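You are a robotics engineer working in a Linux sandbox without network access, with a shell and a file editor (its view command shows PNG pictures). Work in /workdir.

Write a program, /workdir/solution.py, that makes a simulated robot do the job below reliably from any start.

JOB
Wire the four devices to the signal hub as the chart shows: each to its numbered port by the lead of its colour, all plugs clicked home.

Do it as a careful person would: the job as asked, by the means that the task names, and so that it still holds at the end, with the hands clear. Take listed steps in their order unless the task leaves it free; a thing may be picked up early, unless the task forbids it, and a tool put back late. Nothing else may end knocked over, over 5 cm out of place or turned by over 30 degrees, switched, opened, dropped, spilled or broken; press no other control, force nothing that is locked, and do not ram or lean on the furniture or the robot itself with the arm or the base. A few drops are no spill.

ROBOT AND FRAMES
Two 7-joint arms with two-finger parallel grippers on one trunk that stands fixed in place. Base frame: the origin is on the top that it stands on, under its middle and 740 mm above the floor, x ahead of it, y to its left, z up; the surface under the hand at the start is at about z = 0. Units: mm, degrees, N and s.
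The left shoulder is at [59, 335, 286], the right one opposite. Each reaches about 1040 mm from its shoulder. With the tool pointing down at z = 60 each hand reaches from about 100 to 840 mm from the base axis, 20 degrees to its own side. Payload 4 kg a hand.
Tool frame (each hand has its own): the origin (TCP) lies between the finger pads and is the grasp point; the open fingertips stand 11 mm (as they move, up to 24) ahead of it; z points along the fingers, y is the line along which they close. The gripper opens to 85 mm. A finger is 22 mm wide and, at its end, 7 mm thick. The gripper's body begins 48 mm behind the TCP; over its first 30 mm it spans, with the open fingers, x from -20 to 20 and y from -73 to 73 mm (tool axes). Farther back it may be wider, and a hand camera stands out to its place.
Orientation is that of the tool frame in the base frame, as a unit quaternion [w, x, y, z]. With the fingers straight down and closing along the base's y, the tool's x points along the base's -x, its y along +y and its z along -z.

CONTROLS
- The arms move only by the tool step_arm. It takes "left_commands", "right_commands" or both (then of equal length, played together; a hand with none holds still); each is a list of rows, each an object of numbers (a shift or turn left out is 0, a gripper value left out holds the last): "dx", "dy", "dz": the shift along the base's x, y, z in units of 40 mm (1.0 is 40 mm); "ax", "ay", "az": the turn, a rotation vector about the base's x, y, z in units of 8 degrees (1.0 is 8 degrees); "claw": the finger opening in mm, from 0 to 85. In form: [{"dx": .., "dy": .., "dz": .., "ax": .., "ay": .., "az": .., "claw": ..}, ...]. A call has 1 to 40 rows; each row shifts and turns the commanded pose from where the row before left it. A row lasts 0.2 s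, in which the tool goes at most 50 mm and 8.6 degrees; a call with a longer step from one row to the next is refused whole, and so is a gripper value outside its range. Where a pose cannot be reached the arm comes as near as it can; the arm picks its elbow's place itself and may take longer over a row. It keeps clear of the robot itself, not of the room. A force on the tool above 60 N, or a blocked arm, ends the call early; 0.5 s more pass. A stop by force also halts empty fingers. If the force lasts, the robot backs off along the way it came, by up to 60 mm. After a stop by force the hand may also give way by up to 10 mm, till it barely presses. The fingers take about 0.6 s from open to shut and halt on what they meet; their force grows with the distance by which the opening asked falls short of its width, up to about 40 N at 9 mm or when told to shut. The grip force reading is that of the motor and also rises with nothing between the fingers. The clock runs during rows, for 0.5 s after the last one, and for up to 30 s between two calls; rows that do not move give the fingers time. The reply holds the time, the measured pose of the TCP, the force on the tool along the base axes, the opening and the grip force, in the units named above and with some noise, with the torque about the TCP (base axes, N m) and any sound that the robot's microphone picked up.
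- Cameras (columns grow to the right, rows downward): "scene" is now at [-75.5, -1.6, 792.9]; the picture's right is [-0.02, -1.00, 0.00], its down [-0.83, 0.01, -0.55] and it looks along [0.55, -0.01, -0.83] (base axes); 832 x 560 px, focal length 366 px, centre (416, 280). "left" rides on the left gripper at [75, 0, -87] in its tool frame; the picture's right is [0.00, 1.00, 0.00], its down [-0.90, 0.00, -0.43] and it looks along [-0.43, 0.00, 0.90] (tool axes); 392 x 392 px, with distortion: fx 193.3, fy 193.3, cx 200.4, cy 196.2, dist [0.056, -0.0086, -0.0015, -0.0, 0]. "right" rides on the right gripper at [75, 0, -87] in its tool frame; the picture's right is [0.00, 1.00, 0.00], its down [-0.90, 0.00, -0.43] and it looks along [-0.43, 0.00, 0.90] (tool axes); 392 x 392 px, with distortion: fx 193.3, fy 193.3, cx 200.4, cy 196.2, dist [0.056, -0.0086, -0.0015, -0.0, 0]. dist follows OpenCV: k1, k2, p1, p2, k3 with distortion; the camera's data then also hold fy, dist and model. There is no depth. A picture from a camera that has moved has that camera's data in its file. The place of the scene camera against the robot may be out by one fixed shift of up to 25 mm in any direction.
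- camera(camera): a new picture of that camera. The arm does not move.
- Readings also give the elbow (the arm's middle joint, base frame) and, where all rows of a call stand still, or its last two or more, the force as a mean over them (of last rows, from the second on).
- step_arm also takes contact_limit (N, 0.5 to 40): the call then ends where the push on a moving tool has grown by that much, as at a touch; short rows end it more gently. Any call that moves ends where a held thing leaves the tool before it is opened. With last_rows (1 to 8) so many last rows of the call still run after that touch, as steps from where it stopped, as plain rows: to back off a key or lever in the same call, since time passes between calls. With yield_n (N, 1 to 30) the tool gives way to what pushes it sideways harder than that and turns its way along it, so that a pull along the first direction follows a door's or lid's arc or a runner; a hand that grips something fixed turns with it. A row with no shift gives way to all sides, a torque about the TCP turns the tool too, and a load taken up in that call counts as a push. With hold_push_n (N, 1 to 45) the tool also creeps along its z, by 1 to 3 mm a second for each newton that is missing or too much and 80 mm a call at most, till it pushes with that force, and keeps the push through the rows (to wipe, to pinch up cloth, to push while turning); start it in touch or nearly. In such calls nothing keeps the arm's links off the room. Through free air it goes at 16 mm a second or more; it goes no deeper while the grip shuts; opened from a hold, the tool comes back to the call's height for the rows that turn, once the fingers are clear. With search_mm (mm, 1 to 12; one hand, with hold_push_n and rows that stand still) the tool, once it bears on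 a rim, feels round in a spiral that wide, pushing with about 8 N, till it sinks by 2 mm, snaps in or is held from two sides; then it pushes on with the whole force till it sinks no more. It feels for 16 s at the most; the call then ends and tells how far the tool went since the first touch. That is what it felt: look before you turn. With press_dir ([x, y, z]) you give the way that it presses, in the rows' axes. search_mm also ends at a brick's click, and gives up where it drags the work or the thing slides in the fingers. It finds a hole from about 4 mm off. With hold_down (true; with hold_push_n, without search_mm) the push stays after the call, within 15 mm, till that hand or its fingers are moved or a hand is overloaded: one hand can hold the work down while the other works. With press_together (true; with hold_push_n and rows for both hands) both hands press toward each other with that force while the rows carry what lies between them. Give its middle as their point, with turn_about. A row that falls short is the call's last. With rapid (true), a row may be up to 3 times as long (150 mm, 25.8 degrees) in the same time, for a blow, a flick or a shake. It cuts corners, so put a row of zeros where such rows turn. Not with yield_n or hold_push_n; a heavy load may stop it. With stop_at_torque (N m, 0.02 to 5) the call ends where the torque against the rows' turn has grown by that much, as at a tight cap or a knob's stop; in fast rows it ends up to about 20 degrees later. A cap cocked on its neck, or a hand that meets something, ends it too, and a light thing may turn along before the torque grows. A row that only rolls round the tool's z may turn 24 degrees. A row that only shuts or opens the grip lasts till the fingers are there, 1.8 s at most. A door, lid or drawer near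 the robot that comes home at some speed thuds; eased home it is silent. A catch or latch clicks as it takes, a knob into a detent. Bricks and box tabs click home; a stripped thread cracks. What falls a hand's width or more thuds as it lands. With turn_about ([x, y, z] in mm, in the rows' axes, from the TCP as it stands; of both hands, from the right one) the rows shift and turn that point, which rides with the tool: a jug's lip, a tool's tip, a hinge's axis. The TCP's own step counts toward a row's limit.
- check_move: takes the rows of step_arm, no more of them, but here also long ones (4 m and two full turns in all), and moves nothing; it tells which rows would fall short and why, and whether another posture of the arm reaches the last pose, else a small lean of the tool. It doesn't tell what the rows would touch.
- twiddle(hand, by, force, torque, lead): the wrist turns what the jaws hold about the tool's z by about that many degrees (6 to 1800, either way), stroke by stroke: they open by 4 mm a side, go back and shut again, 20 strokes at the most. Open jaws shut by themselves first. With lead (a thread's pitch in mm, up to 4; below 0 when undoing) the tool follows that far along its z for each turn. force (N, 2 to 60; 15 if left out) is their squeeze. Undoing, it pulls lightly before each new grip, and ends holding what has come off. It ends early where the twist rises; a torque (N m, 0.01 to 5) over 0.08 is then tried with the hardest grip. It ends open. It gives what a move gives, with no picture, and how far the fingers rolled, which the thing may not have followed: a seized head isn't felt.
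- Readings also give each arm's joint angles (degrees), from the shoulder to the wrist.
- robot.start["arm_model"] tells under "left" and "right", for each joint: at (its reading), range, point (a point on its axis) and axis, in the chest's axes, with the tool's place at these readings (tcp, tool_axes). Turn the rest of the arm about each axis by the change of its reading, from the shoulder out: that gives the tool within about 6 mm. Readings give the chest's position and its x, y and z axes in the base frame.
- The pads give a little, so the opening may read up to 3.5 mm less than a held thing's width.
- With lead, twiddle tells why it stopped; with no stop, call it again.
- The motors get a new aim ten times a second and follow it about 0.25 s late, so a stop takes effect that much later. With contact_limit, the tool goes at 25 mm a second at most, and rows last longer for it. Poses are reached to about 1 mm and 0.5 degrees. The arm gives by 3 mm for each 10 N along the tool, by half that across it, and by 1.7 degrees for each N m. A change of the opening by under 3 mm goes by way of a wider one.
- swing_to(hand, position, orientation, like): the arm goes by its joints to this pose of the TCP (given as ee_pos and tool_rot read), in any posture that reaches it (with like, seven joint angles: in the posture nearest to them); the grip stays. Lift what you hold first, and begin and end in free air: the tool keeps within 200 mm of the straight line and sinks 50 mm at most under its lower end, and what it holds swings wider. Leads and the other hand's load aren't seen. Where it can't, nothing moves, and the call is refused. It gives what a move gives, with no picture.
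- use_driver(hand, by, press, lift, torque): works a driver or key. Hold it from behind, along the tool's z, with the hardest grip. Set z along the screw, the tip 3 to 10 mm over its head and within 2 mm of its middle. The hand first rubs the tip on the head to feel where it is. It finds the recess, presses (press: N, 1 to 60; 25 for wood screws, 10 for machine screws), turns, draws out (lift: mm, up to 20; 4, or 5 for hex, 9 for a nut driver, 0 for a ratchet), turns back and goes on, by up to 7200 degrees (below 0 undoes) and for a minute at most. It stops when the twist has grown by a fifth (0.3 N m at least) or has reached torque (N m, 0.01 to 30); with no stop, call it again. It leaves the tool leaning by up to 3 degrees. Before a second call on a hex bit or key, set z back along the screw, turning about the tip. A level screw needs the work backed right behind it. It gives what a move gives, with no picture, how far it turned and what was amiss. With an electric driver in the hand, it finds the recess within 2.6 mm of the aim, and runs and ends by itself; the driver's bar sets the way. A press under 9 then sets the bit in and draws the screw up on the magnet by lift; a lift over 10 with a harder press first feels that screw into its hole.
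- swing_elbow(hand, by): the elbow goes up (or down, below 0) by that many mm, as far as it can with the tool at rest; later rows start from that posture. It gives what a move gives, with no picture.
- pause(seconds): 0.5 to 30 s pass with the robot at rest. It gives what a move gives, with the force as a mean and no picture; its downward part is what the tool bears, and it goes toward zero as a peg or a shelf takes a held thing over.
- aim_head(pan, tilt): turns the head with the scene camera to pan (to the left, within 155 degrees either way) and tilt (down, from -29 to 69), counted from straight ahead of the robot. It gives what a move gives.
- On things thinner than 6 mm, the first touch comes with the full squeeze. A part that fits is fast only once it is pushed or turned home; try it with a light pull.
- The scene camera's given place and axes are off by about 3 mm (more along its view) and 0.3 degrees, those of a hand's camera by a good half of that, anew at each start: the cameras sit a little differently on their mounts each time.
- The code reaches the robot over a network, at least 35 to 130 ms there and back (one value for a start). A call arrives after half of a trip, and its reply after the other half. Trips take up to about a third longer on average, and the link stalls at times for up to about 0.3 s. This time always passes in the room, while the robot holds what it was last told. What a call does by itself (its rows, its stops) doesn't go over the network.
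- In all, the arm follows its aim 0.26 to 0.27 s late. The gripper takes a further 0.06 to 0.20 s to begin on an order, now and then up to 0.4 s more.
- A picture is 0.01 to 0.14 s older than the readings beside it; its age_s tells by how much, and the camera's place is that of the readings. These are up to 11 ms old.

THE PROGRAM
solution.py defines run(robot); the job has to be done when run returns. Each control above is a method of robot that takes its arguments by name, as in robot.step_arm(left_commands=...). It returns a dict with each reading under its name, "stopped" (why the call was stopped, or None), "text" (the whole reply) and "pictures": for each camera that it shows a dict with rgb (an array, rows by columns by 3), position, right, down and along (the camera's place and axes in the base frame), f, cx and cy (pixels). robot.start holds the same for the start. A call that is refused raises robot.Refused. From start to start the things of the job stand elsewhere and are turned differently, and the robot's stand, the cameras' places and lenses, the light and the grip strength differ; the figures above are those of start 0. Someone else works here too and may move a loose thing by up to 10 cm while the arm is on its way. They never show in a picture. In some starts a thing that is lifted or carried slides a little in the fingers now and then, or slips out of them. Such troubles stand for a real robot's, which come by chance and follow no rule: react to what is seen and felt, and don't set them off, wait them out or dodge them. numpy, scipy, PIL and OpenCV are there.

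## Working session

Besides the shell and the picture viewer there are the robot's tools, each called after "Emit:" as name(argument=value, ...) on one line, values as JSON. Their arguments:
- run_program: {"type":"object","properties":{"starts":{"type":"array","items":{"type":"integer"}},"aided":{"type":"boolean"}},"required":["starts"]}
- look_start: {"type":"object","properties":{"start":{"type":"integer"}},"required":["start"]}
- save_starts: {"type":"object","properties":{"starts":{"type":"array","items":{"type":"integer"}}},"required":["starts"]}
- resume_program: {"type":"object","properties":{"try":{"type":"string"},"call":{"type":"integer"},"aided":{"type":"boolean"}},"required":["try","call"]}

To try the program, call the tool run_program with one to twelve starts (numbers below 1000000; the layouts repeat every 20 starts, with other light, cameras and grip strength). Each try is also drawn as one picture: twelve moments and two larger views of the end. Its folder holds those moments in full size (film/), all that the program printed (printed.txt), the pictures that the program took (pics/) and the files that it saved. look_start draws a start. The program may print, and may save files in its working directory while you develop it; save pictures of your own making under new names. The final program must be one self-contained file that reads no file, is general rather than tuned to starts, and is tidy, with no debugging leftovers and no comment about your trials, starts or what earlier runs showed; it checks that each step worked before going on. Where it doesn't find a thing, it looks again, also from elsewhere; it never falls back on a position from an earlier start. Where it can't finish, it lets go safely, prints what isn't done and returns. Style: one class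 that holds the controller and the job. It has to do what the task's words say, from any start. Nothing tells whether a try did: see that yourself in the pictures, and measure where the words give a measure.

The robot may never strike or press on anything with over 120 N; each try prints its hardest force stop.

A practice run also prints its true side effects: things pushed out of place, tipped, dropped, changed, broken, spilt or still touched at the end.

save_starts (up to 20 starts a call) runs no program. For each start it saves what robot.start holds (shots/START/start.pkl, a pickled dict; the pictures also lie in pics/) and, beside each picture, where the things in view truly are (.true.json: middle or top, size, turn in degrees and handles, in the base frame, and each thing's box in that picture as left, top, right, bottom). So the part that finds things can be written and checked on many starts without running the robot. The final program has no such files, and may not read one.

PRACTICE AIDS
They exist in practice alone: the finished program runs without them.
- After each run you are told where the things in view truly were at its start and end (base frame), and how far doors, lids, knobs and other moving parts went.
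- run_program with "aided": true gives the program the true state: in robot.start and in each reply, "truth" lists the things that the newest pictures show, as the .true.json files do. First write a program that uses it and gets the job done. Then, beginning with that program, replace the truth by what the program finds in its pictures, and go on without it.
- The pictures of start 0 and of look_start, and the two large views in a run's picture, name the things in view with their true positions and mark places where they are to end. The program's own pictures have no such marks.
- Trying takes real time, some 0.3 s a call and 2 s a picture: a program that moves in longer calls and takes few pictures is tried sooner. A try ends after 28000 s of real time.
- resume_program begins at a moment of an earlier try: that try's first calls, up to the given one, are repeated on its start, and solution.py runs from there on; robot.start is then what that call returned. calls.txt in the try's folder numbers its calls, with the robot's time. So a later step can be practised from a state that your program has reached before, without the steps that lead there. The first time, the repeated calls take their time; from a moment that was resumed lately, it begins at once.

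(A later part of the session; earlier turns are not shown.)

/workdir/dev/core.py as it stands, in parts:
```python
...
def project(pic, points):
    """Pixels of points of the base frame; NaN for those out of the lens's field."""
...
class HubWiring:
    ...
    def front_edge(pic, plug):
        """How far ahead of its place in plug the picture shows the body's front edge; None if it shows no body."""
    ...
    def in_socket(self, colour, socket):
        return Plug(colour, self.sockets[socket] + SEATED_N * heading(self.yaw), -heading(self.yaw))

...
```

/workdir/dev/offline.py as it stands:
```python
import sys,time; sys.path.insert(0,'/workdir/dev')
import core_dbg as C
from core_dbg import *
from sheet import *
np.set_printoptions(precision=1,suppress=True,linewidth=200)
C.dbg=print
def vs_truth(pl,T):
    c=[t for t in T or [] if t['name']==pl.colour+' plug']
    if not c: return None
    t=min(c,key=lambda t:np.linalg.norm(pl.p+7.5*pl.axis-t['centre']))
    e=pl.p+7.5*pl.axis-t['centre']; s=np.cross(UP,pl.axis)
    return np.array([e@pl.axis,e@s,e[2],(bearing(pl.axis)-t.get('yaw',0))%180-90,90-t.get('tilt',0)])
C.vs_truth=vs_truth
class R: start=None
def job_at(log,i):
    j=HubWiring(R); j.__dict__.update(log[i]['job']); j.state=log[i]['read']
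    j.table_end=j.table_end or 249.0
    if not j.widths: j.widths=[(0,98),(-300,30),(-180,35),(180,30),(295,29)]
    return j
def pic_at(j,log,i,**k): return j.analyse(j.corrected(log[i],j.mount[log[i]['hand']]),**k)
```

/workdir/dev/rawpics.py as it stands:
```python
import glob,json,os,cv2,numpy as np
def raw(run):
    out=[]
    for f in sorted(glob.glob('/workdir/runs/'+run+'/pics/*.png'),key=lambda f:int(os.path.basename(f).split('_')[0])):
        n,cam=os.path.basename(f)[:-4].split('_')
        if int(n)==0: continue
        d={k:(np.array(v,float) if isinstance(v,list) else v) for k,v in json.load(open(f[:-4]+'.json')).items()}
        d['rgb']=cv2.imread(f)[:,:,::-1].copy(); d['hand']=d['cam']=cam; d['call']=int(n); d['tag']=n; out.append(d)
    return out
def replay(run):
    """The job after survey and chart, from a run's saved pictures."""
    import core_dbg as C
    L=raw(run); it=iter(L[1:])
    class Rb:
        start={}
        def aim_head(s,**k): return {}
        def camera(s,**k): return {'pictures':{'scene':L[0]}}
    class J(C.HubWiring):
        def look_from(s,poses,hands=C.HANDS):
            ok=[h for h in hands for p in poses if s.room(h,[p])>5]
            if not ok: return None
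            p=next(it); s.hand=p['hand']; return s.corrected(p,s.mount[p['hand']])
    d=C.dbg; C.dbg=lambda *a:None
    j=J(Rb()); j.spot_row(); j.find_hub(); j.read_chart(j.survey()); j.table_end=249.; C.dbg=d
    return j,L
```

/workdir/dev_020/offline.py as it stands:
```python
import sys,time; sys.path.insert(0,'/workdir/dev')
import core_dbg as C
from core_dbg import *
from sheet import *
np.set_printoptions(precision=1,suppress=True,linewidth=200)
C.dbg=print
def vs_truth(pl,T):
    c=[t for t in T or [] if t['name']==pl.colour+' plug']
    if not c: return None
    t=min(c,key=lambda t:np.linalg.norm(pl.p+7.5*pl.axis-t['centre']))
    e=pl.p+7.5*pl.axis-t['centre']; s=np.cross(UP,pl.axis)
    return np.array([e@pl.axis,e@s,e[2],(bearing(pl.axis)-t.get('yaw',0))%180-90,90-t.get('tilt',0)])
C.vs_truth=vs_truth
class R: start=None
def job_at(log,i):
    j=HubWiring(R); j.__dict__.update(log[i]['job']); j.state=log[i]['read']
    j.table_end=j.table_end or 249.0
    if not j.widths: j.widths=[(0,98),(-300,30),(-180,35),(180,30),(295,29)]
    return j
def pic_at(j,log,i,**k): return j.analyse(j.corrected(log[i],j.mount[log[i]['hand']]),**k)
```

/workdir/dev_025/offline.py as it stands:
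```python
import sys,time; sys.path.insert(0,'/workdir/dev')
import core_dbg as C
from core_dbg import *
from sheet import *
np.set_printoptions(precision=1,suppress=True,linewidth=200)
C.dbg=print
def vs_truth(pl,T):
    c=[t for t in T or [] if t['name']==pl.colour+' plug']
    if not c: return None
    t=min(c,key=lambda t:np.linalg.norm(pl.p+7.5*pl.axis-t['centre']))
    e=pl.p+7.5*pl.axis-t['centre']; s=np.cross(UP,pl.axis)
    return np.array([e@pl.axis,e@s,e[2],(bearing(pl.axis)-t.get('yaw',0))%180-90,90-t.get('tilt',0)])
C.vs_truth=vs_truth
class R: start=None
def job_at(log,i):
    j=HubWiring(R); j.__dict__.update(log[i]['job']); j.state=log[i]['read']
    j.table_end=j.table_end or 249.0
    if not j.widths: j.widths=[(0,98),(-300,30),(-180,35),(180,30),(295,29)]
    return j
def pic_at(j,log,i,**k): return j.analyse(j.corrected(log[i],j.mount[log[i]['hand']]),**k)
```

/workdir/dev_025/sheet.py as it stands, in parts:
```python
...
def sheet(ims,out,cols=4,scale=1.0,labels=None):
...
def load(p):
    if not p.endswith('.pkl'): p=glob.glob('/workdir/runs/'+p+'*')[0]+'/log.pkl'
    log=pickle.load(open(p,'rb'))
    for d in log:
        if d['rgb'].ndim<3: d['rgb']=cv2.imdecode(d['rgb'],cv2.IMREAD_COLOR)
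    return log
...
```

```bash
cd /workdir; for r in 70107 70414 70801; do echo == $r; grep -n -E "sockets|IN SOCKET|feel_for|press_in" runs/028_start$r/dbg.txt | cut -c1-200 | tail -42; done
```

```text
== 70107
231:  #127 t285 step_ l grip/grasp/grasp_in_socket/press_in p[32, 296, 58] q[-5, 44, -14, 99, 8, 59, -13] F[0.5, 0.1, 0.5] g16.1  
232:  #128 t287 step_ l nudge/push_home/press_in/inspect p[26, 296, 60] q[-5, 42, -14, 102, 9, 56, -13] F[0.3, 0.2, 0.0] g16.1 snap stopped in row 6 (left hand): CONTACT li
233:  #129 t289 step_ l grip/withdraw/press_in/inspect p[26, 296, 60] q[-5, 42, -14, 102, 9, 56, -13] F[-0.7, -0.5, -0.4] g27.8  
234:  #130 t294 step_ l withdraw/press_in/inspect p[45, 296, 170] q[-6, 33, -15, 92, 6, 74, -11] F[0.1, -0.5, 0.7] g27.8  
235:  #131 t296 step_ l go/check_sockets/check_sockets/inspe p[2, 230, 252] q[2, 11, -17, 105, 4, 64, -40] F[0.0, 0.0, 0.1] g84.9  
236:  [pic 32] #132 check_sockets/check_sockets/inspect 
237:  #133 t299 step_ l go/check_sockets/check_sockets/inspe p[3, -6, 255] q[29, 28, -24, 82, 11, 72, -74] F[-0.2, -0.6, 0.1] g84.9  
238:  [pic 33] #134 check_sockets/check_sockets/inspect 
239:  #135 t302 step_ l go/check_sockets/check_sockets/inspe p[1, -237, 252] q[54, 58, -25, 25, 22, 99, -54] F[-0.2, 0.4, 0.6] g84.9  
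240:  [pic 34] #136 check_sockets/check_sockets/inspect 
241:   sockets 1.12 {6: 1.75}
242:IN SOCKET green 5 0 (np.float64(0.7), 'right', Pose(p=array([ 428.4, -300.5,   58.8]), yaw=-0.023503809451625557, lean=20, roll=0), 32)
245:  #139 t312 step_ r go/approach/grasp_in_socket/feel_for p[52, -300, 125] q[-5, 39, -13, 92, 7, 70, -10] F[-0.5, 0.2, 0.2] g46.0  
246:  #140 t313 step_ r grasp/grasp_in_socket/feel_for/inspe p[36, -300, 85] q[-5, 41, -13, 97, 7, 63, -10] F[-0.9, 0.2, 0.3] g31.8  
248:  #142 t316 step_ r grasp/grasp_in_socket/feel_for/inspe p[27, -301, 58] q[-4, 43, -12, 100, 8, 58, -11] F[-0.1, 0.5, 0.6] g31.8  
250:  #143 t317 step_ r grip/grasp/grasp_in_socket/feel_for p[29, -300, 59] q[-4, 43, -12, 99, 8, 58, -11] F[1.8, 0.9, -0.2] g15.7  
251:  #144 t319 step_ r nudge/push_home/feel_for/inspect p[28, -300, 60] q[-4, 42, -12, 101, 8, 56, -11] F[0.9, 0.5, 0.2] g15.7  stopped in row 5 (right hand): CONTACT l
252:  #145 t320 step_ r grip/withdraw/feel_for/inspect p[28, -300, 60] q[-4, 42, -12, 101, 8, 56, -11] F[-0.1, 0.5, 0.3] g27.9  
253:  #146 t326 step_ r withdraw/feel_for/inspect p[46, -300, 170] q[-5, 33, -13, 92, 5, 74, -10] F[-0.1, -0.1, 0.3] g27.9  
489:  #285 t634 step_ r go/check_sockets/check_sockets/inspe p[2, -233, 253] q[-4, 12, -23, 105, 5, 64, -41] F[0.4, 0.1, -0.5] g85.2  
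490:  [pic 69] #286 check_sockets/check_sockets/inspect 
491:  #287 t637 step_ r go/check_sockets/check_sockets/inspe p[3, 6, 253] q[25, 29, -30, 82, 15, 73, -77] F[0.7, 0.3, -0.2] g85.2  
492:  [pic 70] #288 check_sockets/check_sockets/inspect 
493:  #289 t640 step_ r go/check_sockets/check_sockets/inspe p[3, 245, 253] q[56, 60, -22, 19, 20, 102, -83] F[-0.1, -0.4, -0.7] g85.2  
494:  [pic 71] #290 check_sockets/check_sockets/inspect 
495:   sockets 0.5 {0: 1.25, 1: 0.5, 2: 0.25, 3: 1.25, 4: 1.25, 5: 0.5, 6: 1.75, 7: 0.5}
496:IN SOCKET green 2 0 (np.float64(0.0), 'right', Pose(p=array([428. ,  22.1,  58.4]), yaw=-0.023503809451625557, lean=20, roll=0), 32)
497:  #291 t644 step_ r go/approach/grasp_in_socket/feel_for p[51, 24, 124] q[21, 55, -33, 64, 13, 81, -48] F[-0.2, -0.5, 0.2] g46.4  
498:  #292 t645 step_ r grasp/grasp_in_socket/feel_for/inspe p[36, 22, 85] q[20, 57, -33, 69, 14, 75, -50] F[0.5, 0.0, 0.0] g32.4  
501:  #295 t649 step_ r grasp/grasp_in_socket/feel_for/inspe p[27, 22, 58] q[21, 58, -33, 72, 14, 71, -50] F[0.0, -0.6, 0.1] g32.4  
503:  #296 t650 step_ r grip/grasp/grasp_in_socket/feel_for p[28, 22, 59] q[21, 58, -33, 72, 14, 71, -50] F[0.0, 2.5, -0.2] g16.0  
504:  #297 t652 step_ r nudge/push_home/feel_for/inspect p[28, 22, 60] q[21, 57, -32, 74, 14, 68, -51] F[1.8, 0.5, 0.3] g15.4  stopped in row 5 (right hand): CONTACT l
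505:  #298 t653 step_ r grip/withdraw/feel_for/inspect p[28, 22, 60] q[21, 57, -32, 74, 14, 68, -51] F[-0.5, 0.4, -0.9] g28.1  
506:  #299 t658 step_ r withdraw/feel_for/inspect p[47, 21, 170] q[21, 50, -33, 64, 11, 84, -49] F[-0.1, -0.2, 0.7] g28.1  
507:IN SOCKET yellow 4 0 (np.float64(0.0), 'right', Pose(p=array([ 427.9, -180.6,   58.4]), yaw=-0.023503809451625557, lean=20, roll=0), 32)
508:  #300 t660 step_ r go/approach/grasp_in_socket/feel_for p[50, -179, 123] q[-2, 45, -33, 87, 15, 73, -33] F[0.2, 0.1, -0.3] g45.8  
509:  #301 t662 step_ r grasp/grasp_in_socket/feel_for/inspe p[37, -180, 85] q[-3, 48, -33, 92, 16, 66, -34] F[0.4, 0.3, 0.3] g32.0  
511:  #303 t664 step_ r grasp/grasp_in_socket/feel_for/inspe p[27, -181, 58] q[-2, 49, -32, 95, 18, 62, -35] F[0.7, 0.2, 0.7] g32.0  
513:  #304 t666 step_ r grip/grasp/grasp_in_socket/feel_for p[27, -180, 59] q[-2, 49, -32, 95, 17, 62, -35] F[0.6, 3.3, 0.1] g16.0  
514:  #305 t667 step_ r nudge/push_home/feel_for/inspect p[27, -180, 59] q[-2, 49, -32, 95, 17, 61, -35] F[-0.3, 0.3, 0.4] g15.8  stopped in row 5 (right hand): CONTACT l
515:  #306 t668 step_ r grip/withdraw/feel_for/inspect p[27, -181, 59] q[-2, 49, -31, 95, 17, 62, -35] F[-1.0, -0.3, 0.2] g28.0  
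516:  #307 t674 step_ r withdraw/feel_for/inspect p[48, -181, 170] q[-3, 41, -35, 84, 13, 79, -33] F[0.7, 0.3, 0.1] g28.0  
== 70414
399:  #236 t535 step_ l nudge/push_home/feel_for/inspect p[28, 22, 60] q[26, 53, -17, 76, 16, 71, -2] F[0.6, -2.1, 0.2] g15.7  stopped in row 5 (left hand): CONTACT li
400:  #237 t536 step_ l grip/withdraw/feel_for/inspect p[28, 22, 60] q[26, 53, -17, 76, 16, 71, -2] F[-1.0, -0.2, 0.4] g27.8  
401:  #238 t542 step_ l withdraw/feel_for/inspect p[47, 21, 170] q[27, 47, -18, 66, 14, 88, 0] F[0.2, 0.4, -0.1] g27.8  
402:IN SOCKET yellow 4 0 (np.float64(0.0), 'left', Pose(p=array([317.2, -76.4,  58.7]), yaw=-45.019098383116166, lean=20, roll=0), 32)
403:  #239 t544 step_ l go/approach/grasp_in_socket/feel_for p[50, -179, 124] q[46, 52, -19, 65, 10, 84, -18] F[-0.1, 0.8, -0.4] g46.0  
404:  #240 t545 step_ l grasp/grasp_in_socket/feel_for/inspe p[37, -179, 86] q[46, 53, -18, 71, 10, 78, -19] F[-0.8, 0.2, -0.8] g32.2  
406:  #242 t548 step_ l grasp/grasp_in_socket/feel_for/inspe p[27, -180, 59] q[46, 54, -18, 74, 10, 73, -19] F[-1.0, -0.9, -1.2] g32.2  
408:  #243 t550 step_ l grip/grasp/grasp_in_socket/feel_for p[27, -180, 59] q[46, 54, -18, 74, 10, 73, -19] F[0.0, -0.7, 0.6] g15.7  
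409:  #244 t551 step_ l nudge/push_home/feel_for/inspect p[27, -180, 60] q[46, 53, -18, 76, 10, 70, -20] F[0.3, -1.5, -1.1] g15.5  stopped in row 5 (left hand): CONTACT li
410:  #245 t552 step_ l grip/withdraw/feel_for/inspect p[27, -180, 60] q[46, 53, -18, 76, 10, 70, -20] F[0.5, 0.1, 0.5] g27.9  
411:  #246 t558 step_ l withdraw/feel_for/inspect p[45, -181, 170] q[46, 47, -19, 66, 9, 87, -18] F[0.0, 0.6, 0.4] g27.9  
412:IN SOCKET green 6 1 (np.float64(0.0), 'left', Pose(p=array([ 233.6, -161.7,   58.8]), yaw=-45.019098383116166, lean=20, roll=0), 32)
413:  #247 t560 step_ l go/approach/grasp_in_socket/press_in p[53, -300, 124] q[58, 57, -18, 54, 7, 89, -27] F[-0.1, -0.4, -1.0] g46.1  
414:  #248 t561 step_ l grasp/grasp_in_socket/press_in/inspe p[37, -299, 85] q[58, 57, -18, 62, 7, 81, -27] F[-0.5, 0.0, 0.2] g32.0  
415:  #249 t563 step_ l grasp/grasp_in_socket/press_in/inspe p[28, -299, 60] q[58, 58, -18, 64, 7, 77, -28] F[-0.1, 0.4, -0.7] g32.0  
417:  #250 t564 step_ l grip/grasp/grasp_in_socket/press_in p[29, -300, 60] q[58, 58, -18, 64, 7, 77, -28] F[-1.0, -3.0, 0.9] g15.9  
418:  #251 t566 step_ l nudge/push_home/press_in/inspect p[28, -300, 61] q[58, 57, -18, 67, 7, 74, -29] F[-0.2, -0.2, -0.5] g15.9  stopped in row 5 (left hand): CONTACT li
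419:  #252 t567 step_ l grip/withdraw/press_in/inspect p[28, -300, 61] q[58, 57, -18, 67, 7, 74, -29] F[-0.4, 0.7, 0.2] g27.8  
420:  #253 t573 step_ l withdraw/press_in/inspect p[46, -300, 171] q[58, 52, -18, 55, 6, 90, -28] F[0.4, -0.5, -0.5] g27.8  
421:  #254 t575 step_ l go/check_sockets/check_sockets/inspe p[2, -247, 253] q[57, 26, -14, 84, 6, 71, -47] F[-0.7, -0.8, -0.2] g85.0  
422:  [pic 62] #255 check_sockets/check_sockets/inspect 
423:  #256 t578 step_ l go/check_sockets/check_sockets/inspe p[4, -7, 252] q[30, 23, -8, 89, 3, 69, -14] F[0.3, 0.1, 0.1] g85.0  
424:  [pic 63] #257 check_sockets/check_sockets/inspect 
425:  #258 t581 step_ l go/check_sockets/check_sockets/inspe p[1, 231, 253] q[8, 34, -4, 70, 2, 76, 13] F[0.1, -0.1, -0.3] g85.0  
426:  [pic 64] #259 check_sockets/check_sockets/inspect 
427:   sockets 0.5 {0: 0.5, 1: 0.0, 2: 0.0, 3: 0.5, 4: 0.75, 5: 0.75, 6: 0.0, 7: -0.25}
428:IN SOCKET green 2 0 (np.float64(0.0), 'left', Pose(p=array([460.6,  66.8,  58.7]), yaw=-45.019098383116166, lean=20, roll=0), 32)
429:  #260 t585 step_ l go/approach/grasp_in_socket/feel_for p[52, 21, 124] q[32, 51, -8, 65, 9, 84, 4] F[0.3, 1.1, -0.1] g46.4  
430:  #261 t586 step_ l grasp/grasp_in_socket/feel_for/inspe p[37, 23, 85] q[31, 52, -8, 71, 9, 77, 4] F[0.4, 0.6, -0.2] g32.3  
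431:  #262 t588 step_ l grasp/grasp_in_socket/feel_for/inspe p[27, 22, 59] q[31, 53, -8, 75, 10, 73, 4] F[-0.3, -1.2, 0.0] g32.3  
433:  #263 t590 step_ l grip/grasp/grasp_in_socket/feel_for p[27, 22, 60] q[31, 53, -8, 75, 10, 73, 4] F[-0.1, 0.6, 1.0] g15.3  
434:  #264 t591 step_ l nudge/push_home/feel_for/inspect p[27, 22, 60] q[31, 52, -8, 76, 10, 72, 3] F[1.5, -1.6, 1.7] g15.3  stopped in row 5 (left hand): CONTACT li
435:  #265 t592 step_ l grip/withdraw/feel_for/inspect p[27, 22, 60] q[31, 53, -8, 75, 10, 72, 3] F[-0.6, 0.1, 0.5] g28.0  
436:  #266 t598 step_ l withdraw/feel_for/inspect p[47, 22, 171] q[32, 47, -8, 64, 9, 89, 5] F[0.0, 0.1, -0.1] g28.0  
437:IN SOCKET yellow 4 0 (np.float64(0.0), 'left', Pose(p=array([317.2, -76.4,  58.7]), yaw=-45.019098383116166, lean=20, roll=0), 32)
438:  #267 t600 step_ l go/approach/grasp_in_socket/feel_for p[51, -179, 124] q[50, 52, -11, 65, 4, 84, -14] F[0.3, 0.9, 0.2] g45.9  
439:  #268 t601 step_ l grasp/grasp_in_socket/feel_for/inspe p[37, -180, 85] q[50, 52, -10, 71, 4, 77, -15] F[-0.2, -0.1, 0.0] g31.8  
440:  #269 t603 step_ l grasp/grasp_in_socket/feel_for/inspe p[27, -180, 59] q[50, 54, -11, 74, 4, 73, -14] F[-0.3, 0.0, 0.9] g31.8  
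442:  #270 t605 step_ l grip/grasp/grasp_in_socket/feel_for p[27, -180, 59] q[50, 53, -11, 75, 4, 72, -14] F[0.3, 0.2, -0.5] g15.3  
443:  #271 t606 step_ l nudge/push_home/feel_for/inspect p[27, -180, 60] q[50, 53, -11, 75, 4, 71, -15] F[1.4, -0.2, 1.8] g15.1  stopped in row 5 (left hand): CONTACT li
444:  #272 t608 step_ l grip/withdraw/feel_for/inspect p[26, -181, 58] q[50, 53, -11, 75, 4, 72, -15] F[0.4, -0.4, 0.4] g27.9  
445:  #273 t613 step_ l withdraw/feel_for/inspect p[47, -181, 170] q[50, 48, -11, 63, 3, 89, -14] F[0.0, 0.2, 0.2] g27.9  
== 70801
408:  #245 t523 step_ r nudge/push_home/feel_for/inspect p[27, 22, 59] q[9, 52, -33, 87, 16, 63, -45] F[1.6, 0.3, 0.0] g15.7  stopped in row 5 (right hand): CONTACT l
409:  #246 t524 step_ r grip/withdraw/feel_for/inspect p[26, 22, 59] q[10, 53, -33, 86, 16, 65, -44] F[-0.1, 0.4, 0.0] g27.9  
410:  #247 t530 step_ r withdraw/feel_for/inspect p[47, 22, 168] q[8, 46, -36, 76, 13, 81, -43] F[0.3, -0.7, -0.3] g27.9  
411:IN SOCKET yellow 5 0 (np.float64(0.0), 'right', Pose(p=array([ 427.9, -280. ,   58.2]), yaw=0.04132365814777472, lean=20, roll=0), 32)
412:  #248 t532 step_ r go/approach/grasp_in_socket/feel_for p[51, -179, 126] q[-14, 43, -33, 91, 17, 73, -24] F[0.4, -0.2, 0.0] g45.9  
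413:  #249 t534 step_ r grasp/grasp_in_socket/feel_for/inspe p[37, -181, 84] q[-14, 45, -33, 96, 20, 65, -26] F[-0.5, 0.5, -0.3] g31.9  
414:  #250 t536 step_ r grasp/grasp_in_socket/feel_for/inspe p[27, -182, 58] q[-14, 47, -31, 99, 21, 61, -26] F[0.2, -0.4, 0.2] g31.9  
416:  #251 t537 step_ r grip/grasp/grasp_in_socket/feel_for p[28, -181, 58] q[-14, 47, -31, 99, 21, 61, -26] F[1.2, 1.6, 0.4] g16.0  
417:  #252 t538 step_ r nudge/push_home/feel_for/inspect p[27, -180, 58] q[-14, 47, -31, 100, 21, 60, -26] F[1.3, 0.7, -0.6] g15.8  stopped in row 5 (right hand): CONTACT l
418:  #253 t540 step_ r grip/withdraw/feel_for/inspect p[27, -180, 59] q[-14, 47, -31, 99, 20, 61, -26] F[-0.6, -0.1, 0.5] g28.0  
419:  #254 t545 step_ r withdraw/feel_for/inspect p[48, -181, 171] q[-15, 39, -35, 88, 15, 79, -22] F[0.2, 0.3, 0.4] g28.0  
420:IN SOCKET blue 7 1 (np.float64(0.0), 'right', Pose(p=array([428.2,  80.2,  58.6]), yaw=0.04132365814777472, lean=20, roll=0), 32)
421:  #255 t548 step_ r go/approach/grasp_in_socket/press_in p[50, 183, 121] q[28, 60, -32, 52, 13, 86, -51] F[0.2, 0.0, -0.8] g45.9  
422:  #256 t550 step_ r grasp/grasp_in_socket/press_in/inspe p[38, 178, 85] q[27, 61, -32, 58, 13, 80, -52] F[0.3, -0.4, 0.0] g32.0  
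425:  #259 t554 step_ r grasp/grasp_in_socket/press_in/inspe p[27, 180, 60] q[28, 62, -31, 62, 13, 75, -52] F[-0.3, 0.4, 0.1] g32.0  
427:  #260 t556 step_ r grip/grasp/grasp_in_socket/press_in p[27, 180, 60] q[28, 62, -31, 62, 13, 75, -52] F[0.0, 0.3, -0.1] g15.6  
428:  #261 t557 step_ r nudge/push_home/press_in/inspect p[27, 180, 60] q[27, 61, -32, 63, 14, 74, -53] F[1.2, 1.1, 0.0] g15.3  stopped in row 5 (right hand): CONTACT l
429:  #262 t559 step_ r grip/withdraw/press_in/inspect p[26, 179, 60] q[27, 62, -32, 63, 14, 75, -53] F[0.2, -0.3, 0.7] g28.0  
430:  #263 t564 step_ r withdraw/press_in/inspect p[48, 178, 169] q[28, 57, -32, 51, 11, 91, -51] F[-0.2, 0.2, 0.3] g28.0  
431:  #264 t567 step_ r go/check_sockets/check_sockets/inspe p[1, 232, 253] q[38, 43, -35, 59, 23, 84, -48] F[-1.1, 0.2, -0.3] g85.3  
432:  [pic 62] #265 check_sockets/check_sockets/inspect 
433:  #266 t570 step_ r go/check_sockets/check_sockets/inspe p[1, -8, 252] q[6, 21, -37, 96, 13, 67, -26] F[0.0, -0.1, 0.5] g85.3  
434:  [pic 63] #267 check_sockets/check_sockets/inspect 
435:  #268 t573 step_ r go/check_sockets/check_sockets/inspe p[3, -245, 253] q[-26, 10, -28, 107, 5, 64, 17] F[-0.2, -0.1, 1.2] g85.3  
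436:  [pic 64] #269 check_sockets/check_sockets/inspect 
437:   sockets 1.0 {0: 1.0, 1: 1.25, 2: 0.75, 3: 1.0, 4: 1.5, 5: 1.5, 6: 1.5, 7: 0.25}
438:IN SOCKET green 2 0 (np.float64(0.0), 'right', Pose(p=array([427.9, -77.3,  58.3]), yaw=0.04132365814777472, lean=20, roll=0), 32)
439:  #270 t577 step_ r go/approach/grasp_in_socket/feel_for p[54, 22, 128] q[11, 49, -31, 77, 12, 76, -40] F[1.4, 0.0, 0.4] g46.3  
440:  #271 t578 step_ r grasp/grasp_in_socket/feel_for/inspe p[35, 21, 83] q[11, 50, -30, 84, 12, 68, -41] F[-0.3, 0.7, 0.0] g32.5  
442:  #273 t581 step_ r grasp/grasp_in_socket/feel_for/inspe p[29, 23, 59] q[11, 52, -30, 85, 14, 65, -42] F[0.4, 0.5, -0.9] g32.5  
444:  #274 t583 step_ r grip/grasp/grasp_in_socket/feel_for p[29, 23, 59] q[11, 52, -30, 85, 14, 65, -42] F[0.6, -0.7, -0.2] g16.1  
445:  #275 t584 step_ r nudge/push_home/feel_for/inspect p[28, 23, 59] q[11, 52, -30, 86, 13, 64, -42] F[0.7, 0.4, 0.0] g16.1  stopped in row 5 (right hand): CONTACT l
446:  #276 t586 step_ r grip/withdraw/feel_for/inspect p[28, 22, 59] q[11, 52, -30, 86, 13, 64, -41] F[-0.4, 0.1, 0.0] g28.2  
447:  #277 t591 step_ r withdraw/feel_for/inspect p[47, 21, 170] q[10, 45, -31, 76, 10, 81, -39] F[-0.3, -0.1, 0.2] g28.2  
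448:IN SOCKET yellow 5 0 (np.float64(0.0), 'right', Pose(p=array([ 427.9, -280. ,   58.2]), yaw=0.04132365814777472, lean=20, roll=0), 32)
449:  #278 t593 step_ r go/approach/grasp_in_socket/feel_for p[51, -179, 121] q[-12, 42, -29, 91, 15, 71, -22] F[-0.2, 0.4, -0.3] g45.9  
450:  #279 t595 step_ r grasp/grasp_in_socket/feel_for/inspe p[37, -181, 86] q[-12, 44, -28, 96, 16, 65, -22] F[0.4, -0.1, -0.9] g32.1  
453:  #282 t599 step_ r grasp/grasp_in_socket/feel_for/inspe p[28, -179, 57] q[-12, 46, -28, 99, 18, 60, -24] F[0.1, 0.3, 0.2] g32.1  
455:  #283 t600 step_ r grip/grasp/grasp_in_socket/feel_for p[28, -180, 57] q[-12, 46, -28, 99, 18, 60, -24] F[1.2, -1.8, 0.0] g16.0  
456:  #284 t602 step_ r nudge/push_home/feel_for/inspect p[28, -180, 58] q[-12, 45, -28, 100, 18, 58, -24] F[2.1, -0.7, 0.0] g15.4  stopped in row 5 (right hand): CONTACT l
457:  #285 t603 step_ r grip/withdraw/feel_for/inspect p[28, -180, 58] q[-12, 45, -28, 100, 18, 58, -24] F[0.4, -0.4, -0.5] g28.1  
458:  #286 t609 step_ r withdraw/feel_for/inspect p[46, -180, 170] q[-13, 36, -30, 91, 13, 75, -20] F[0.9, -0.3, 0.1] g28.1  
```

```bash
cd /workdir; sed -n 170,232p runs/028_start70107/dbg.txt | cut -c1-210; cat dev/sheet.py; cat > /tmp/e19.py <<'EOF'
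import sys; sys.path.insert(0,'/workdir/dev')
from offline import *
import pickle
L=pickle.load(open('/workdir/runs/028_start70107/log.pkl','rb'))
for d in L: d['rgb']=cv2.imdecode(d['rgb'],1)
ims=[]
for i in (31,34,69):
    j=job_at(L,i); p=pic_at(j,L,i,close_up=True)
    h=j.in_socket('green',5); c=project(p,h.p); print(i,c,j.front_edge(p,h))
    x,y=c.astype(int)
    ims.append(cv2.resize(p['rgb'][y-40:y+40,x-40:x+40],(400,400),interpolation=cv2.INTER_NEAREST))
    ims.append(cv2.resize(np.dstack([p['colours']['green']*255]*3).astype(np.uint8)[y-40:y+40,x-40:x+40],(400,400),interpolation=cv2.INTER_NEAREST))
sheet(ims,'/workdir/v/s.png',4,0.9)
EOF
python3 /tmp/e19.py
```

```text
   option red [137.  28.   8.] [(3, 32.4, 0.6), (6, 15.3, 0.6)] trouble 0.7 []
   option yellow [174. -43.   8.] [(0, 10.9, 0.7), (4, 18.0, 0.7)] trouble 0.4 []
   option yellow [133. -37.   8.] [(4, 11.0, 0.7), (0, 18.0, 0.6)] trouble 4.7 []
   option green [  63. -183.    8.] [(2, 14.7, 0.7)] trouble 0.5 []
   option blue [201.  80.   8.] [(1, 31.7, 0.0), (7, 20.7, 0.0)] trouble 0.0 []
   option blue [164.  59.   8.] [(7, 8.0, 0.0), (1, 44.4, 0.0)] trouble 0.0 []
PICK red [ 47. -12.   8.] to 6 [ 22. 295.  45.] 6.7 left 20 7 40.0
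  #89 t190 step_ l go/approach/handle p[71, 11, 96] q[6, 51, -37, 83, 9, 56, -104] F[0.2, 0.8, -0.1] g54.5  
  [pic 27] #90 look_again/handle 
refit 0.92 [0.2 0.  0. ] 0 None
replan (np.float64(5.6), 20, 7, 40.0)
  #91 t192 step_ l grasp/handle p[59, 0, 57] q[8, 54, -36, 86, 9, 50, -106] F[-0.4, 0.5, -0.3] g40.5  
  #92 t194 step_ l grasp/handle p[52, -7, 30] q[9, 56, -34, 88, 10, 46, -106] F[0.6, 0.2, 0.7] g40.5  
arrival 0.8
  #93 t195 step_ l grip/grasp/handle p[53, -7, 31] q[9, 56, -34, 88, 10, 46, -106] F[0.2, 0.7, 0.1] g15.8  
  #94 t214 step_ l handle p[53, 296, 68] q[-24, 54, -49, 93, 34, 71, -36] F[-0.1, 0.7, -0.5] g15.8  
  [pic 28] #95 check_hold/handle 
held [ 2.1 -0.  24.2] 19.9 edge 6.0 truth None
  #96 t216 step_ l settle/plug_in/handle p[51, 294, 69] q[-24, 54, -49, 94, 34, 71, -36] F[1.1, 0.8, -0.5] g15.8  
  #97 t217 step_ l nudge/plug_in/handle p[45, 294, 70] q[-24, 53, -49, 95, 34, 69, -36] F[1.5, 0.6, -0.1] g15.8  stopped in row 4 (left hand): CONTACT li
touch depth -0.7
  #98 t228 step_ l plug_in/handle p[33, 297, 79] q[-27, 45, -49, 107, 36, 56, -39] F[1.5, 0.0, -1.0] g14.6  stopped in row 5 (left hand): it sank and bears again, or is held from two sides; the commanded pose i
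search 7.4
  #99 t230 step_ l nudge/push_home/plug_in/handle p[32, 297, 80] q[-28, 44, -48, 109, 36, 54, -40] F[3.0, 0.0, -2.4] g14.6  stopped in row 5 (left hand): CONTACT li
  #100 t232 step_ l push_home/plug_in/handle p[32, 297, 82] q[-28, 45, -48, 107, 35, 56, -39] F[21.1, 0.4, -2.0] g14.1  
rock 4 False
  #101 t233 step_ l push_home/plug_in/handle p[34, 297, 81] q[-26, 47, -48, 103, 33, 61, -37] F[23.8, 0.7, 1.7] g14.1  
rock 4 False
  #102 t235 step_ l push_home/plug_in/handle p[36, 297, 79] q[-25, 50, -47, 99, 32, 66, -35] F[23.1, 0.0, 3.5] g14.1  
rock 4 False
  #103 t236 step_ l push_home/plug_in/handle p[17, 298, 81] q[-28, 40, -47, 115, 37, 47, -42] F[0.4, 0.3, -0.3] g0.0  stopped in row 5 (left hand): the held thing left the tool; the commanded pose is now the me
rock -16 False
end depth 21.6 False
  #104 t238 step_ l grip/withdraw p[17, 297, 81] q[-28, 40, -47, 115, 37, 47, -42] F[-0.2, -0.3, -0.6] g28.1  
  #105 t242 step_ l withdraw p[22, 298, 171] q[-34, 32, -56, 108, 27, 61, -34] F[0.7, -0.2, 0.6] g28.1  
  #106 t244 step_ l go/check_sockets/check_sockets/inspe p[1, 238, 253] q[-33, 20, -62, 105, 19, 67, -36] F[-0.1, 0.5, -0.5] g85.3  
  [pic 29] #107 check_sockets/check_sockets/inspect 
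  #108 t247 step_ l go/check_sockets/check_sockets/inspe p[2, 1, 252] q[13, 35, -54, 83, 28, 76, -68] F[-0.4, 0.9, 0.7] g85.3  
  [pic 30] #109 check_sockets/check_sockets/inspect 
  #110 t250 step_ l go/check_sockets/check_sockets/inspe p[0, -241, 253] q[52, 61, -42, 23, 37, 101, -68] F[-0.2, 0.5, -0.3] g85.3  
  [pic 31] #111 check_sockets/check_sockets/inspect 
   sockets -0.5 {6: -4.5}
IN SOCKET green 5 0 (np.float64(0.7), 'right', Pose(p=array([ 428.4, -300.5,   58.8]), yaw=-0.023503809451625557, lean=20, roll=0), 32)
  #112 t252 step_ l park/go/approach/grasp_in_socket p[-38, -176, 371] q[48, 48, -46, 29, 34, 110, -71] F[0.7, 0.0, 1.0] g85.3  
  #113 t257 swing l park/go/approach/grasp_in_socket p[-30, 549, 400] q[-35, 9, 1, 79, 0, 92, 0] F[0.0, -0.4, 0.5] g85.3  
  #114 t260 step_ r go/approach/grasp_in_socket/feel_for p[51, -300, 124] q[-6, 39, -15, 92, 8, 70, -11] F[-0.2, -0.8, 0.2] g46.1  
  #115 t261 step_ r grasp/grasp_in_socket/feel_for/inspe p[36, -300, 86] q[-6, 41, -14, 97, 8, 63, -12] F[-0.5, 0.6, -0.1] g32.1  
  #116 t262 step_ r settle/grasp/grasp_in_socket/feel_fo p[37, -300, 86] q[-6, 41, -14, 97, 8, 63, -12] F[0.7, 0.5, 0.3] g32.1  
  #117 t264 step_ r grasp/grasp_in_socket/feel_for/inspe p[27, -300, 58] q[-5, 44, -14, 99, 9, 59, -12] F[0.5, 0.4, -0.2] g32.1  
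arrival 0.8
  #118 t265 step_ r grip/grasp/grasp_in_socket/feel_for p[27, -300, 58] q[-6, 44, -14, 99, 9, 59, -12] F[1.2, 0.9, -0.5] g16.0  
  #119 t267 step_ r nudge/push_home/feel_for/inspect p[27, -300, 59] q[-6, 43, -14, 100, 9, 57, -12] F[1.8, 0.3, -0.6] g16.0  stopped in row 5 (right hand): CONTACT l
  #120 t268 step_ r grip/withdraw/feel_for/inspect p[27, -300, 59] q[-5, 44, -14, 99, 9, 59, -12] F[0.0, -0.9, 0.3] g28.1  
  #121 t274 step_ r withdraw/feel_for/inspect p[48, -300, 171] q[-6, 35, -15, 89, 6, 77, -10] F[-0.6, -0.8, -1.4] g28.1  
IN SOCKET red 6 1 (np.float64(0.7), 'left', Pose(p=array([433.1, 294.3,  58.8]), yaw=-0.023503809451625557, lean=20, roll=0), 32)
  #122 t276 step_ r park/go/approach/grasp_in_socket p[48, -299, 370] q[-8, 11, -16, 83, 3, 86, -8] F[0.6, -0.4, 0.8] g28.1  
  #123 t277 swing r park/go/approach/grasp_in_socket p[-29, -548, 400] q[-33, 9, 3, 80, -1, 92, 1] F[-0.3, 0.7, 0.1] g28.1  
  #124 t281 step_ l go/approach/grasp_in_socket/press_in p[56, 295, 124] q[-5, 40, -15, 91, 8, 71, -12] F[-0.3, 0.3, -0.7] g46.3  
  #125 t282 step_ l grasp/grasp_in_socket/press_in/inspe p[42, 295, 86] q[-5, 42, -15, 96, 8, 64, -12] F[-0.6, -0.8, -0.3] g32.3  
  #126 t284 step_ l grasp/grasp_in_socket/press_in/inspe p[32, 296, 58] q[-5, 44, -14, 99, 9, 59, -13] F[0.6, -0.4, -0.2] g32.3  
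arrival 1.2
  #127 t285 step_ l grip/grasp/grasp_in_socket/press_in p[32, 296, 58] q[-5, 44, -14, 99, 8, 59, -13] F[0.5, 0.1, 0.5] g16.1  
  #128 t287 step_ l nudge/push_home/press_in/inspect p[26, 296, 60] q[-5, 42, -14, 102, 9, 56, -13] F[0.3, 0.2, 0.0] g16.1 snap stopped in row 6 (left hand): CONTACT li
import sys,pickle,cv2,numpy as np,glob
def sheet(ims,out,cols=4,scale=1.0,labels=None):
    h=max(i.shape[0] for i in ims); w=max(i.shape[1] for i in ims)
    L=[]
    for k,im in enumerate(ims):
        c=np.zeros((h,w,3),np.uint8); c[:im.shape[0],:im.shape[1]]=im
        if scale!=1: c=cv2.resize(c,None,fx=scale,fy=scale,interpolation=cv2.INTER_CUBIC if scale>1 else cv2.INTER_AREA)
        cv2.putText(c,str(k if labels is None else labels[k]),(4,16),0,0.5,(255,0,255),1); L.append(c)
    while len(L)%cols: L.append(np.zeros_like(L[0]))
    cv2.imwrite(out,np.vstack([np.hstack(L[i:i+cols]) for i in range(0,len(L),cols)])[:,:,::-1])
def load(p):
    if not p.endswith('.pkl'): p=glob.glob('/workdir/runs/'+p+'*')[0]+'/log.pkl'
    log=pickle.load(open(p,'rb'))
    for d in log:
        if d['rgb'].ndim<3: d['rgb']=cv2.imdecode(d['rgb'],cv2.IMREAD_COLOR)
    return log
if __name__=='__main__':
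    log=load(sys.argv[1])
    idx=eval(sys.argv[2],{"log":log}); sc=float(sys.argv[3]); cols=int(sys.argv[4])
    sheet([log[i]['rgb'] for i in idx],'/workdir/v/s.png',cols,sc,[f"{i} {log[i].get('tag','')[:30]}" for i in idx])
31 [238.2 142.1] None
34 [239.1 136.3] None
69 [238.7 126.6] 0.5
```

View /workdir/v/s.png

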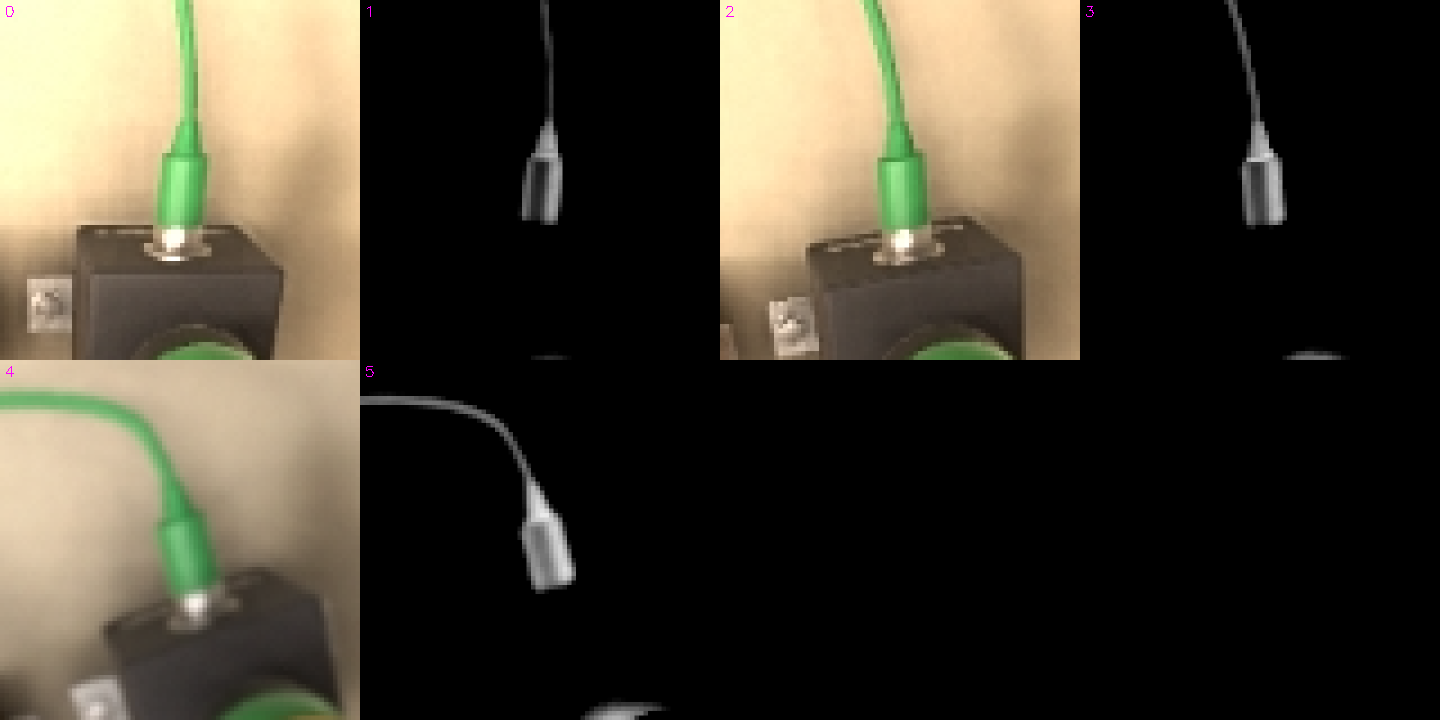

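```bash
ls -t /tmp/e*.py | head; cat /tmp/e16.py; cat /tmp/e15.py | head -50
```

```text
/tmp/e19.py
/tmp/e18.py
/tmp/ed1.py
/tmp/e21.py
/tmp/e20.py
/tmp/e17.py
/tmp/e16.py
/tmp/e15.py
/tmp/e14.py
/tmp/e12.py
import sys; sys.path.insert(0,'/workdir/dev')
from offline import *
from rawpics import replay
j,L=replay('027_start70107'); print(j.wiring,j.local(np.array(j.sockets)).T)
k=j.wiring['yellow'][0]; home=j.in_socket('yellow',k); ims=[]
for i in range(67,len(L)):
    p=L[i]
    if abs(p['along'][2]+0.903)>0.01 or np.linalg.norm(p['position']-home.p)>310 or abs(p['position'][2]-335)>20: continue
    pic=j.analyse(j.corrected(p,j.mount[p['hand']]),close_up=True)
    e=j.front_edge(pic,home); print(i,e,end='; ')
    side = unit(np.cross(pic["position"] - home.p, home.axis))
    strip = plane_grid(home.p + 7.2 * np.cross(home.axis, side), side, -home.axis, 16, 64, 0.25)
    if len(ims)<9: ims.append(np.hstack([sample(pic,pic['rgb'],strip),np.dstack([sample(pic,pic['colours']['yellow'],strip)*255]*3).astype(np.uint8)]))
sheet(ims,'/workdir/v/s.png',9,1.2)
import sys,os; sys.path.insert(0,'/workdir/dev')
from offline import *
from multiprocessing import Pool
def one(d):
    try: log=load(d+'/log.pkl')
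    except Exception: return []
    out=[]
    for pic in log:
        if pic['tag']!='survey' or 'job' not in pic: continue
        j=HubWiring(R); j.__dict__.update(pic['job'])
        if abs(pic['right']@heading(j.yaw))>0.2: continue
        middle=j.local(pic['position'])[1]
        for r,px in j.rings(pic,j.bench(0,middle,SOCKET_Z),330,16):
            n,u,_=j.local(at_height(pic,px,SOCKET_Z))
            if abs(u)<90 or px[1]>=216: continue
            out.append((min(abs(u-t) for t in (-300,-180,180,295))<10,round(r,2),round(n,1),round(u),os.path.basename(d)))
    return out
if __name__=='__main__':
    with Pool(2) as P: res=sum(P.map(one,sorted(glob.glob('/workdir/runs/0[12]*_*'))),[])
    T=[r for r in res if r[0]]; F=[r for r in res if not r[0]]
    print(len(T),len(F)); print('true roundness',np.percentile([r[1] for r in T],[0,1,5,50])*100,'|n|',np.percentile([abs(r[2]) for r in T],[50,95,99,100]))
    print([r[1:4] for r in sorted(T,key=lambda r:r[1]-abs(r[2])/60)[:8]])
    print([r[1:4] for r in sorted(F,key=lambda r:-r[1]+abs(r[2])/60)[:8]])
```

```bash
cat /tmp/e20.py; echo ------; cat /tmp/e21.py
```

```text
import sys,os,re; sys.path.insert(0,'/workdir/dev'); sys.path.insert(0,'/tmp')
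from offline import *
import core_old as O
from multiprocessing import Pool
def one(d):
    out=[]; log=load(d+'/log.pkl'); txt=open(d+'/dbg.txt').read()
    for m in re.finditer(r'\[pic (\d+)\] #\d+ check_hold.*\nheld \[([^\]]*)\] (\S+) edge (\S+)',txt):
        i=int(m.group(1)); colour=re.findall(r'PICK (\w+)',txt[:m.start()])[-1]
        j=job_at(log,i); a=np.radians(float(m.group(3)))
        held=Plug(colour,np.array(m.group(2).split(),float),np.array([-np.cos(a),0,np.sin(a)]))
        q=j.corrected(log[i],j.mount[log[i]['hand']]); h=j.in_base(held,j.measured())
        out.append((os.path.basename(d),i,colour,O.HubWiring.front_edge(O.HubWiring.analyse(j,q,True),h),j.front_edge(j.analyse(q,True),h)))
    return out
if __name__=='__main__':
    with Pool(2) as P: res=sum(P.map(one,sorted(glob.glob('/workdir/runs/02[0-6]_*'))),[])
    print(len(res),[r for r in res if r[3] is None or r[4] is None or abs(r[3]-r[4])>0.6])
------
import sys; sys.path.insert(0,'/workdir/dev')
from offline import *
from rawpics import raw
a=load('020_start30414')[29]['rgb']; L=raw('027_start70309')
ims=[cv2.resize(a[170:310,130:270],(392,392))]+[L[i]['rgb'] for i in (82,83,87,88,89,95,106)]
sheet(ims,'/workdir/v/s.png',4,0.9)
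```

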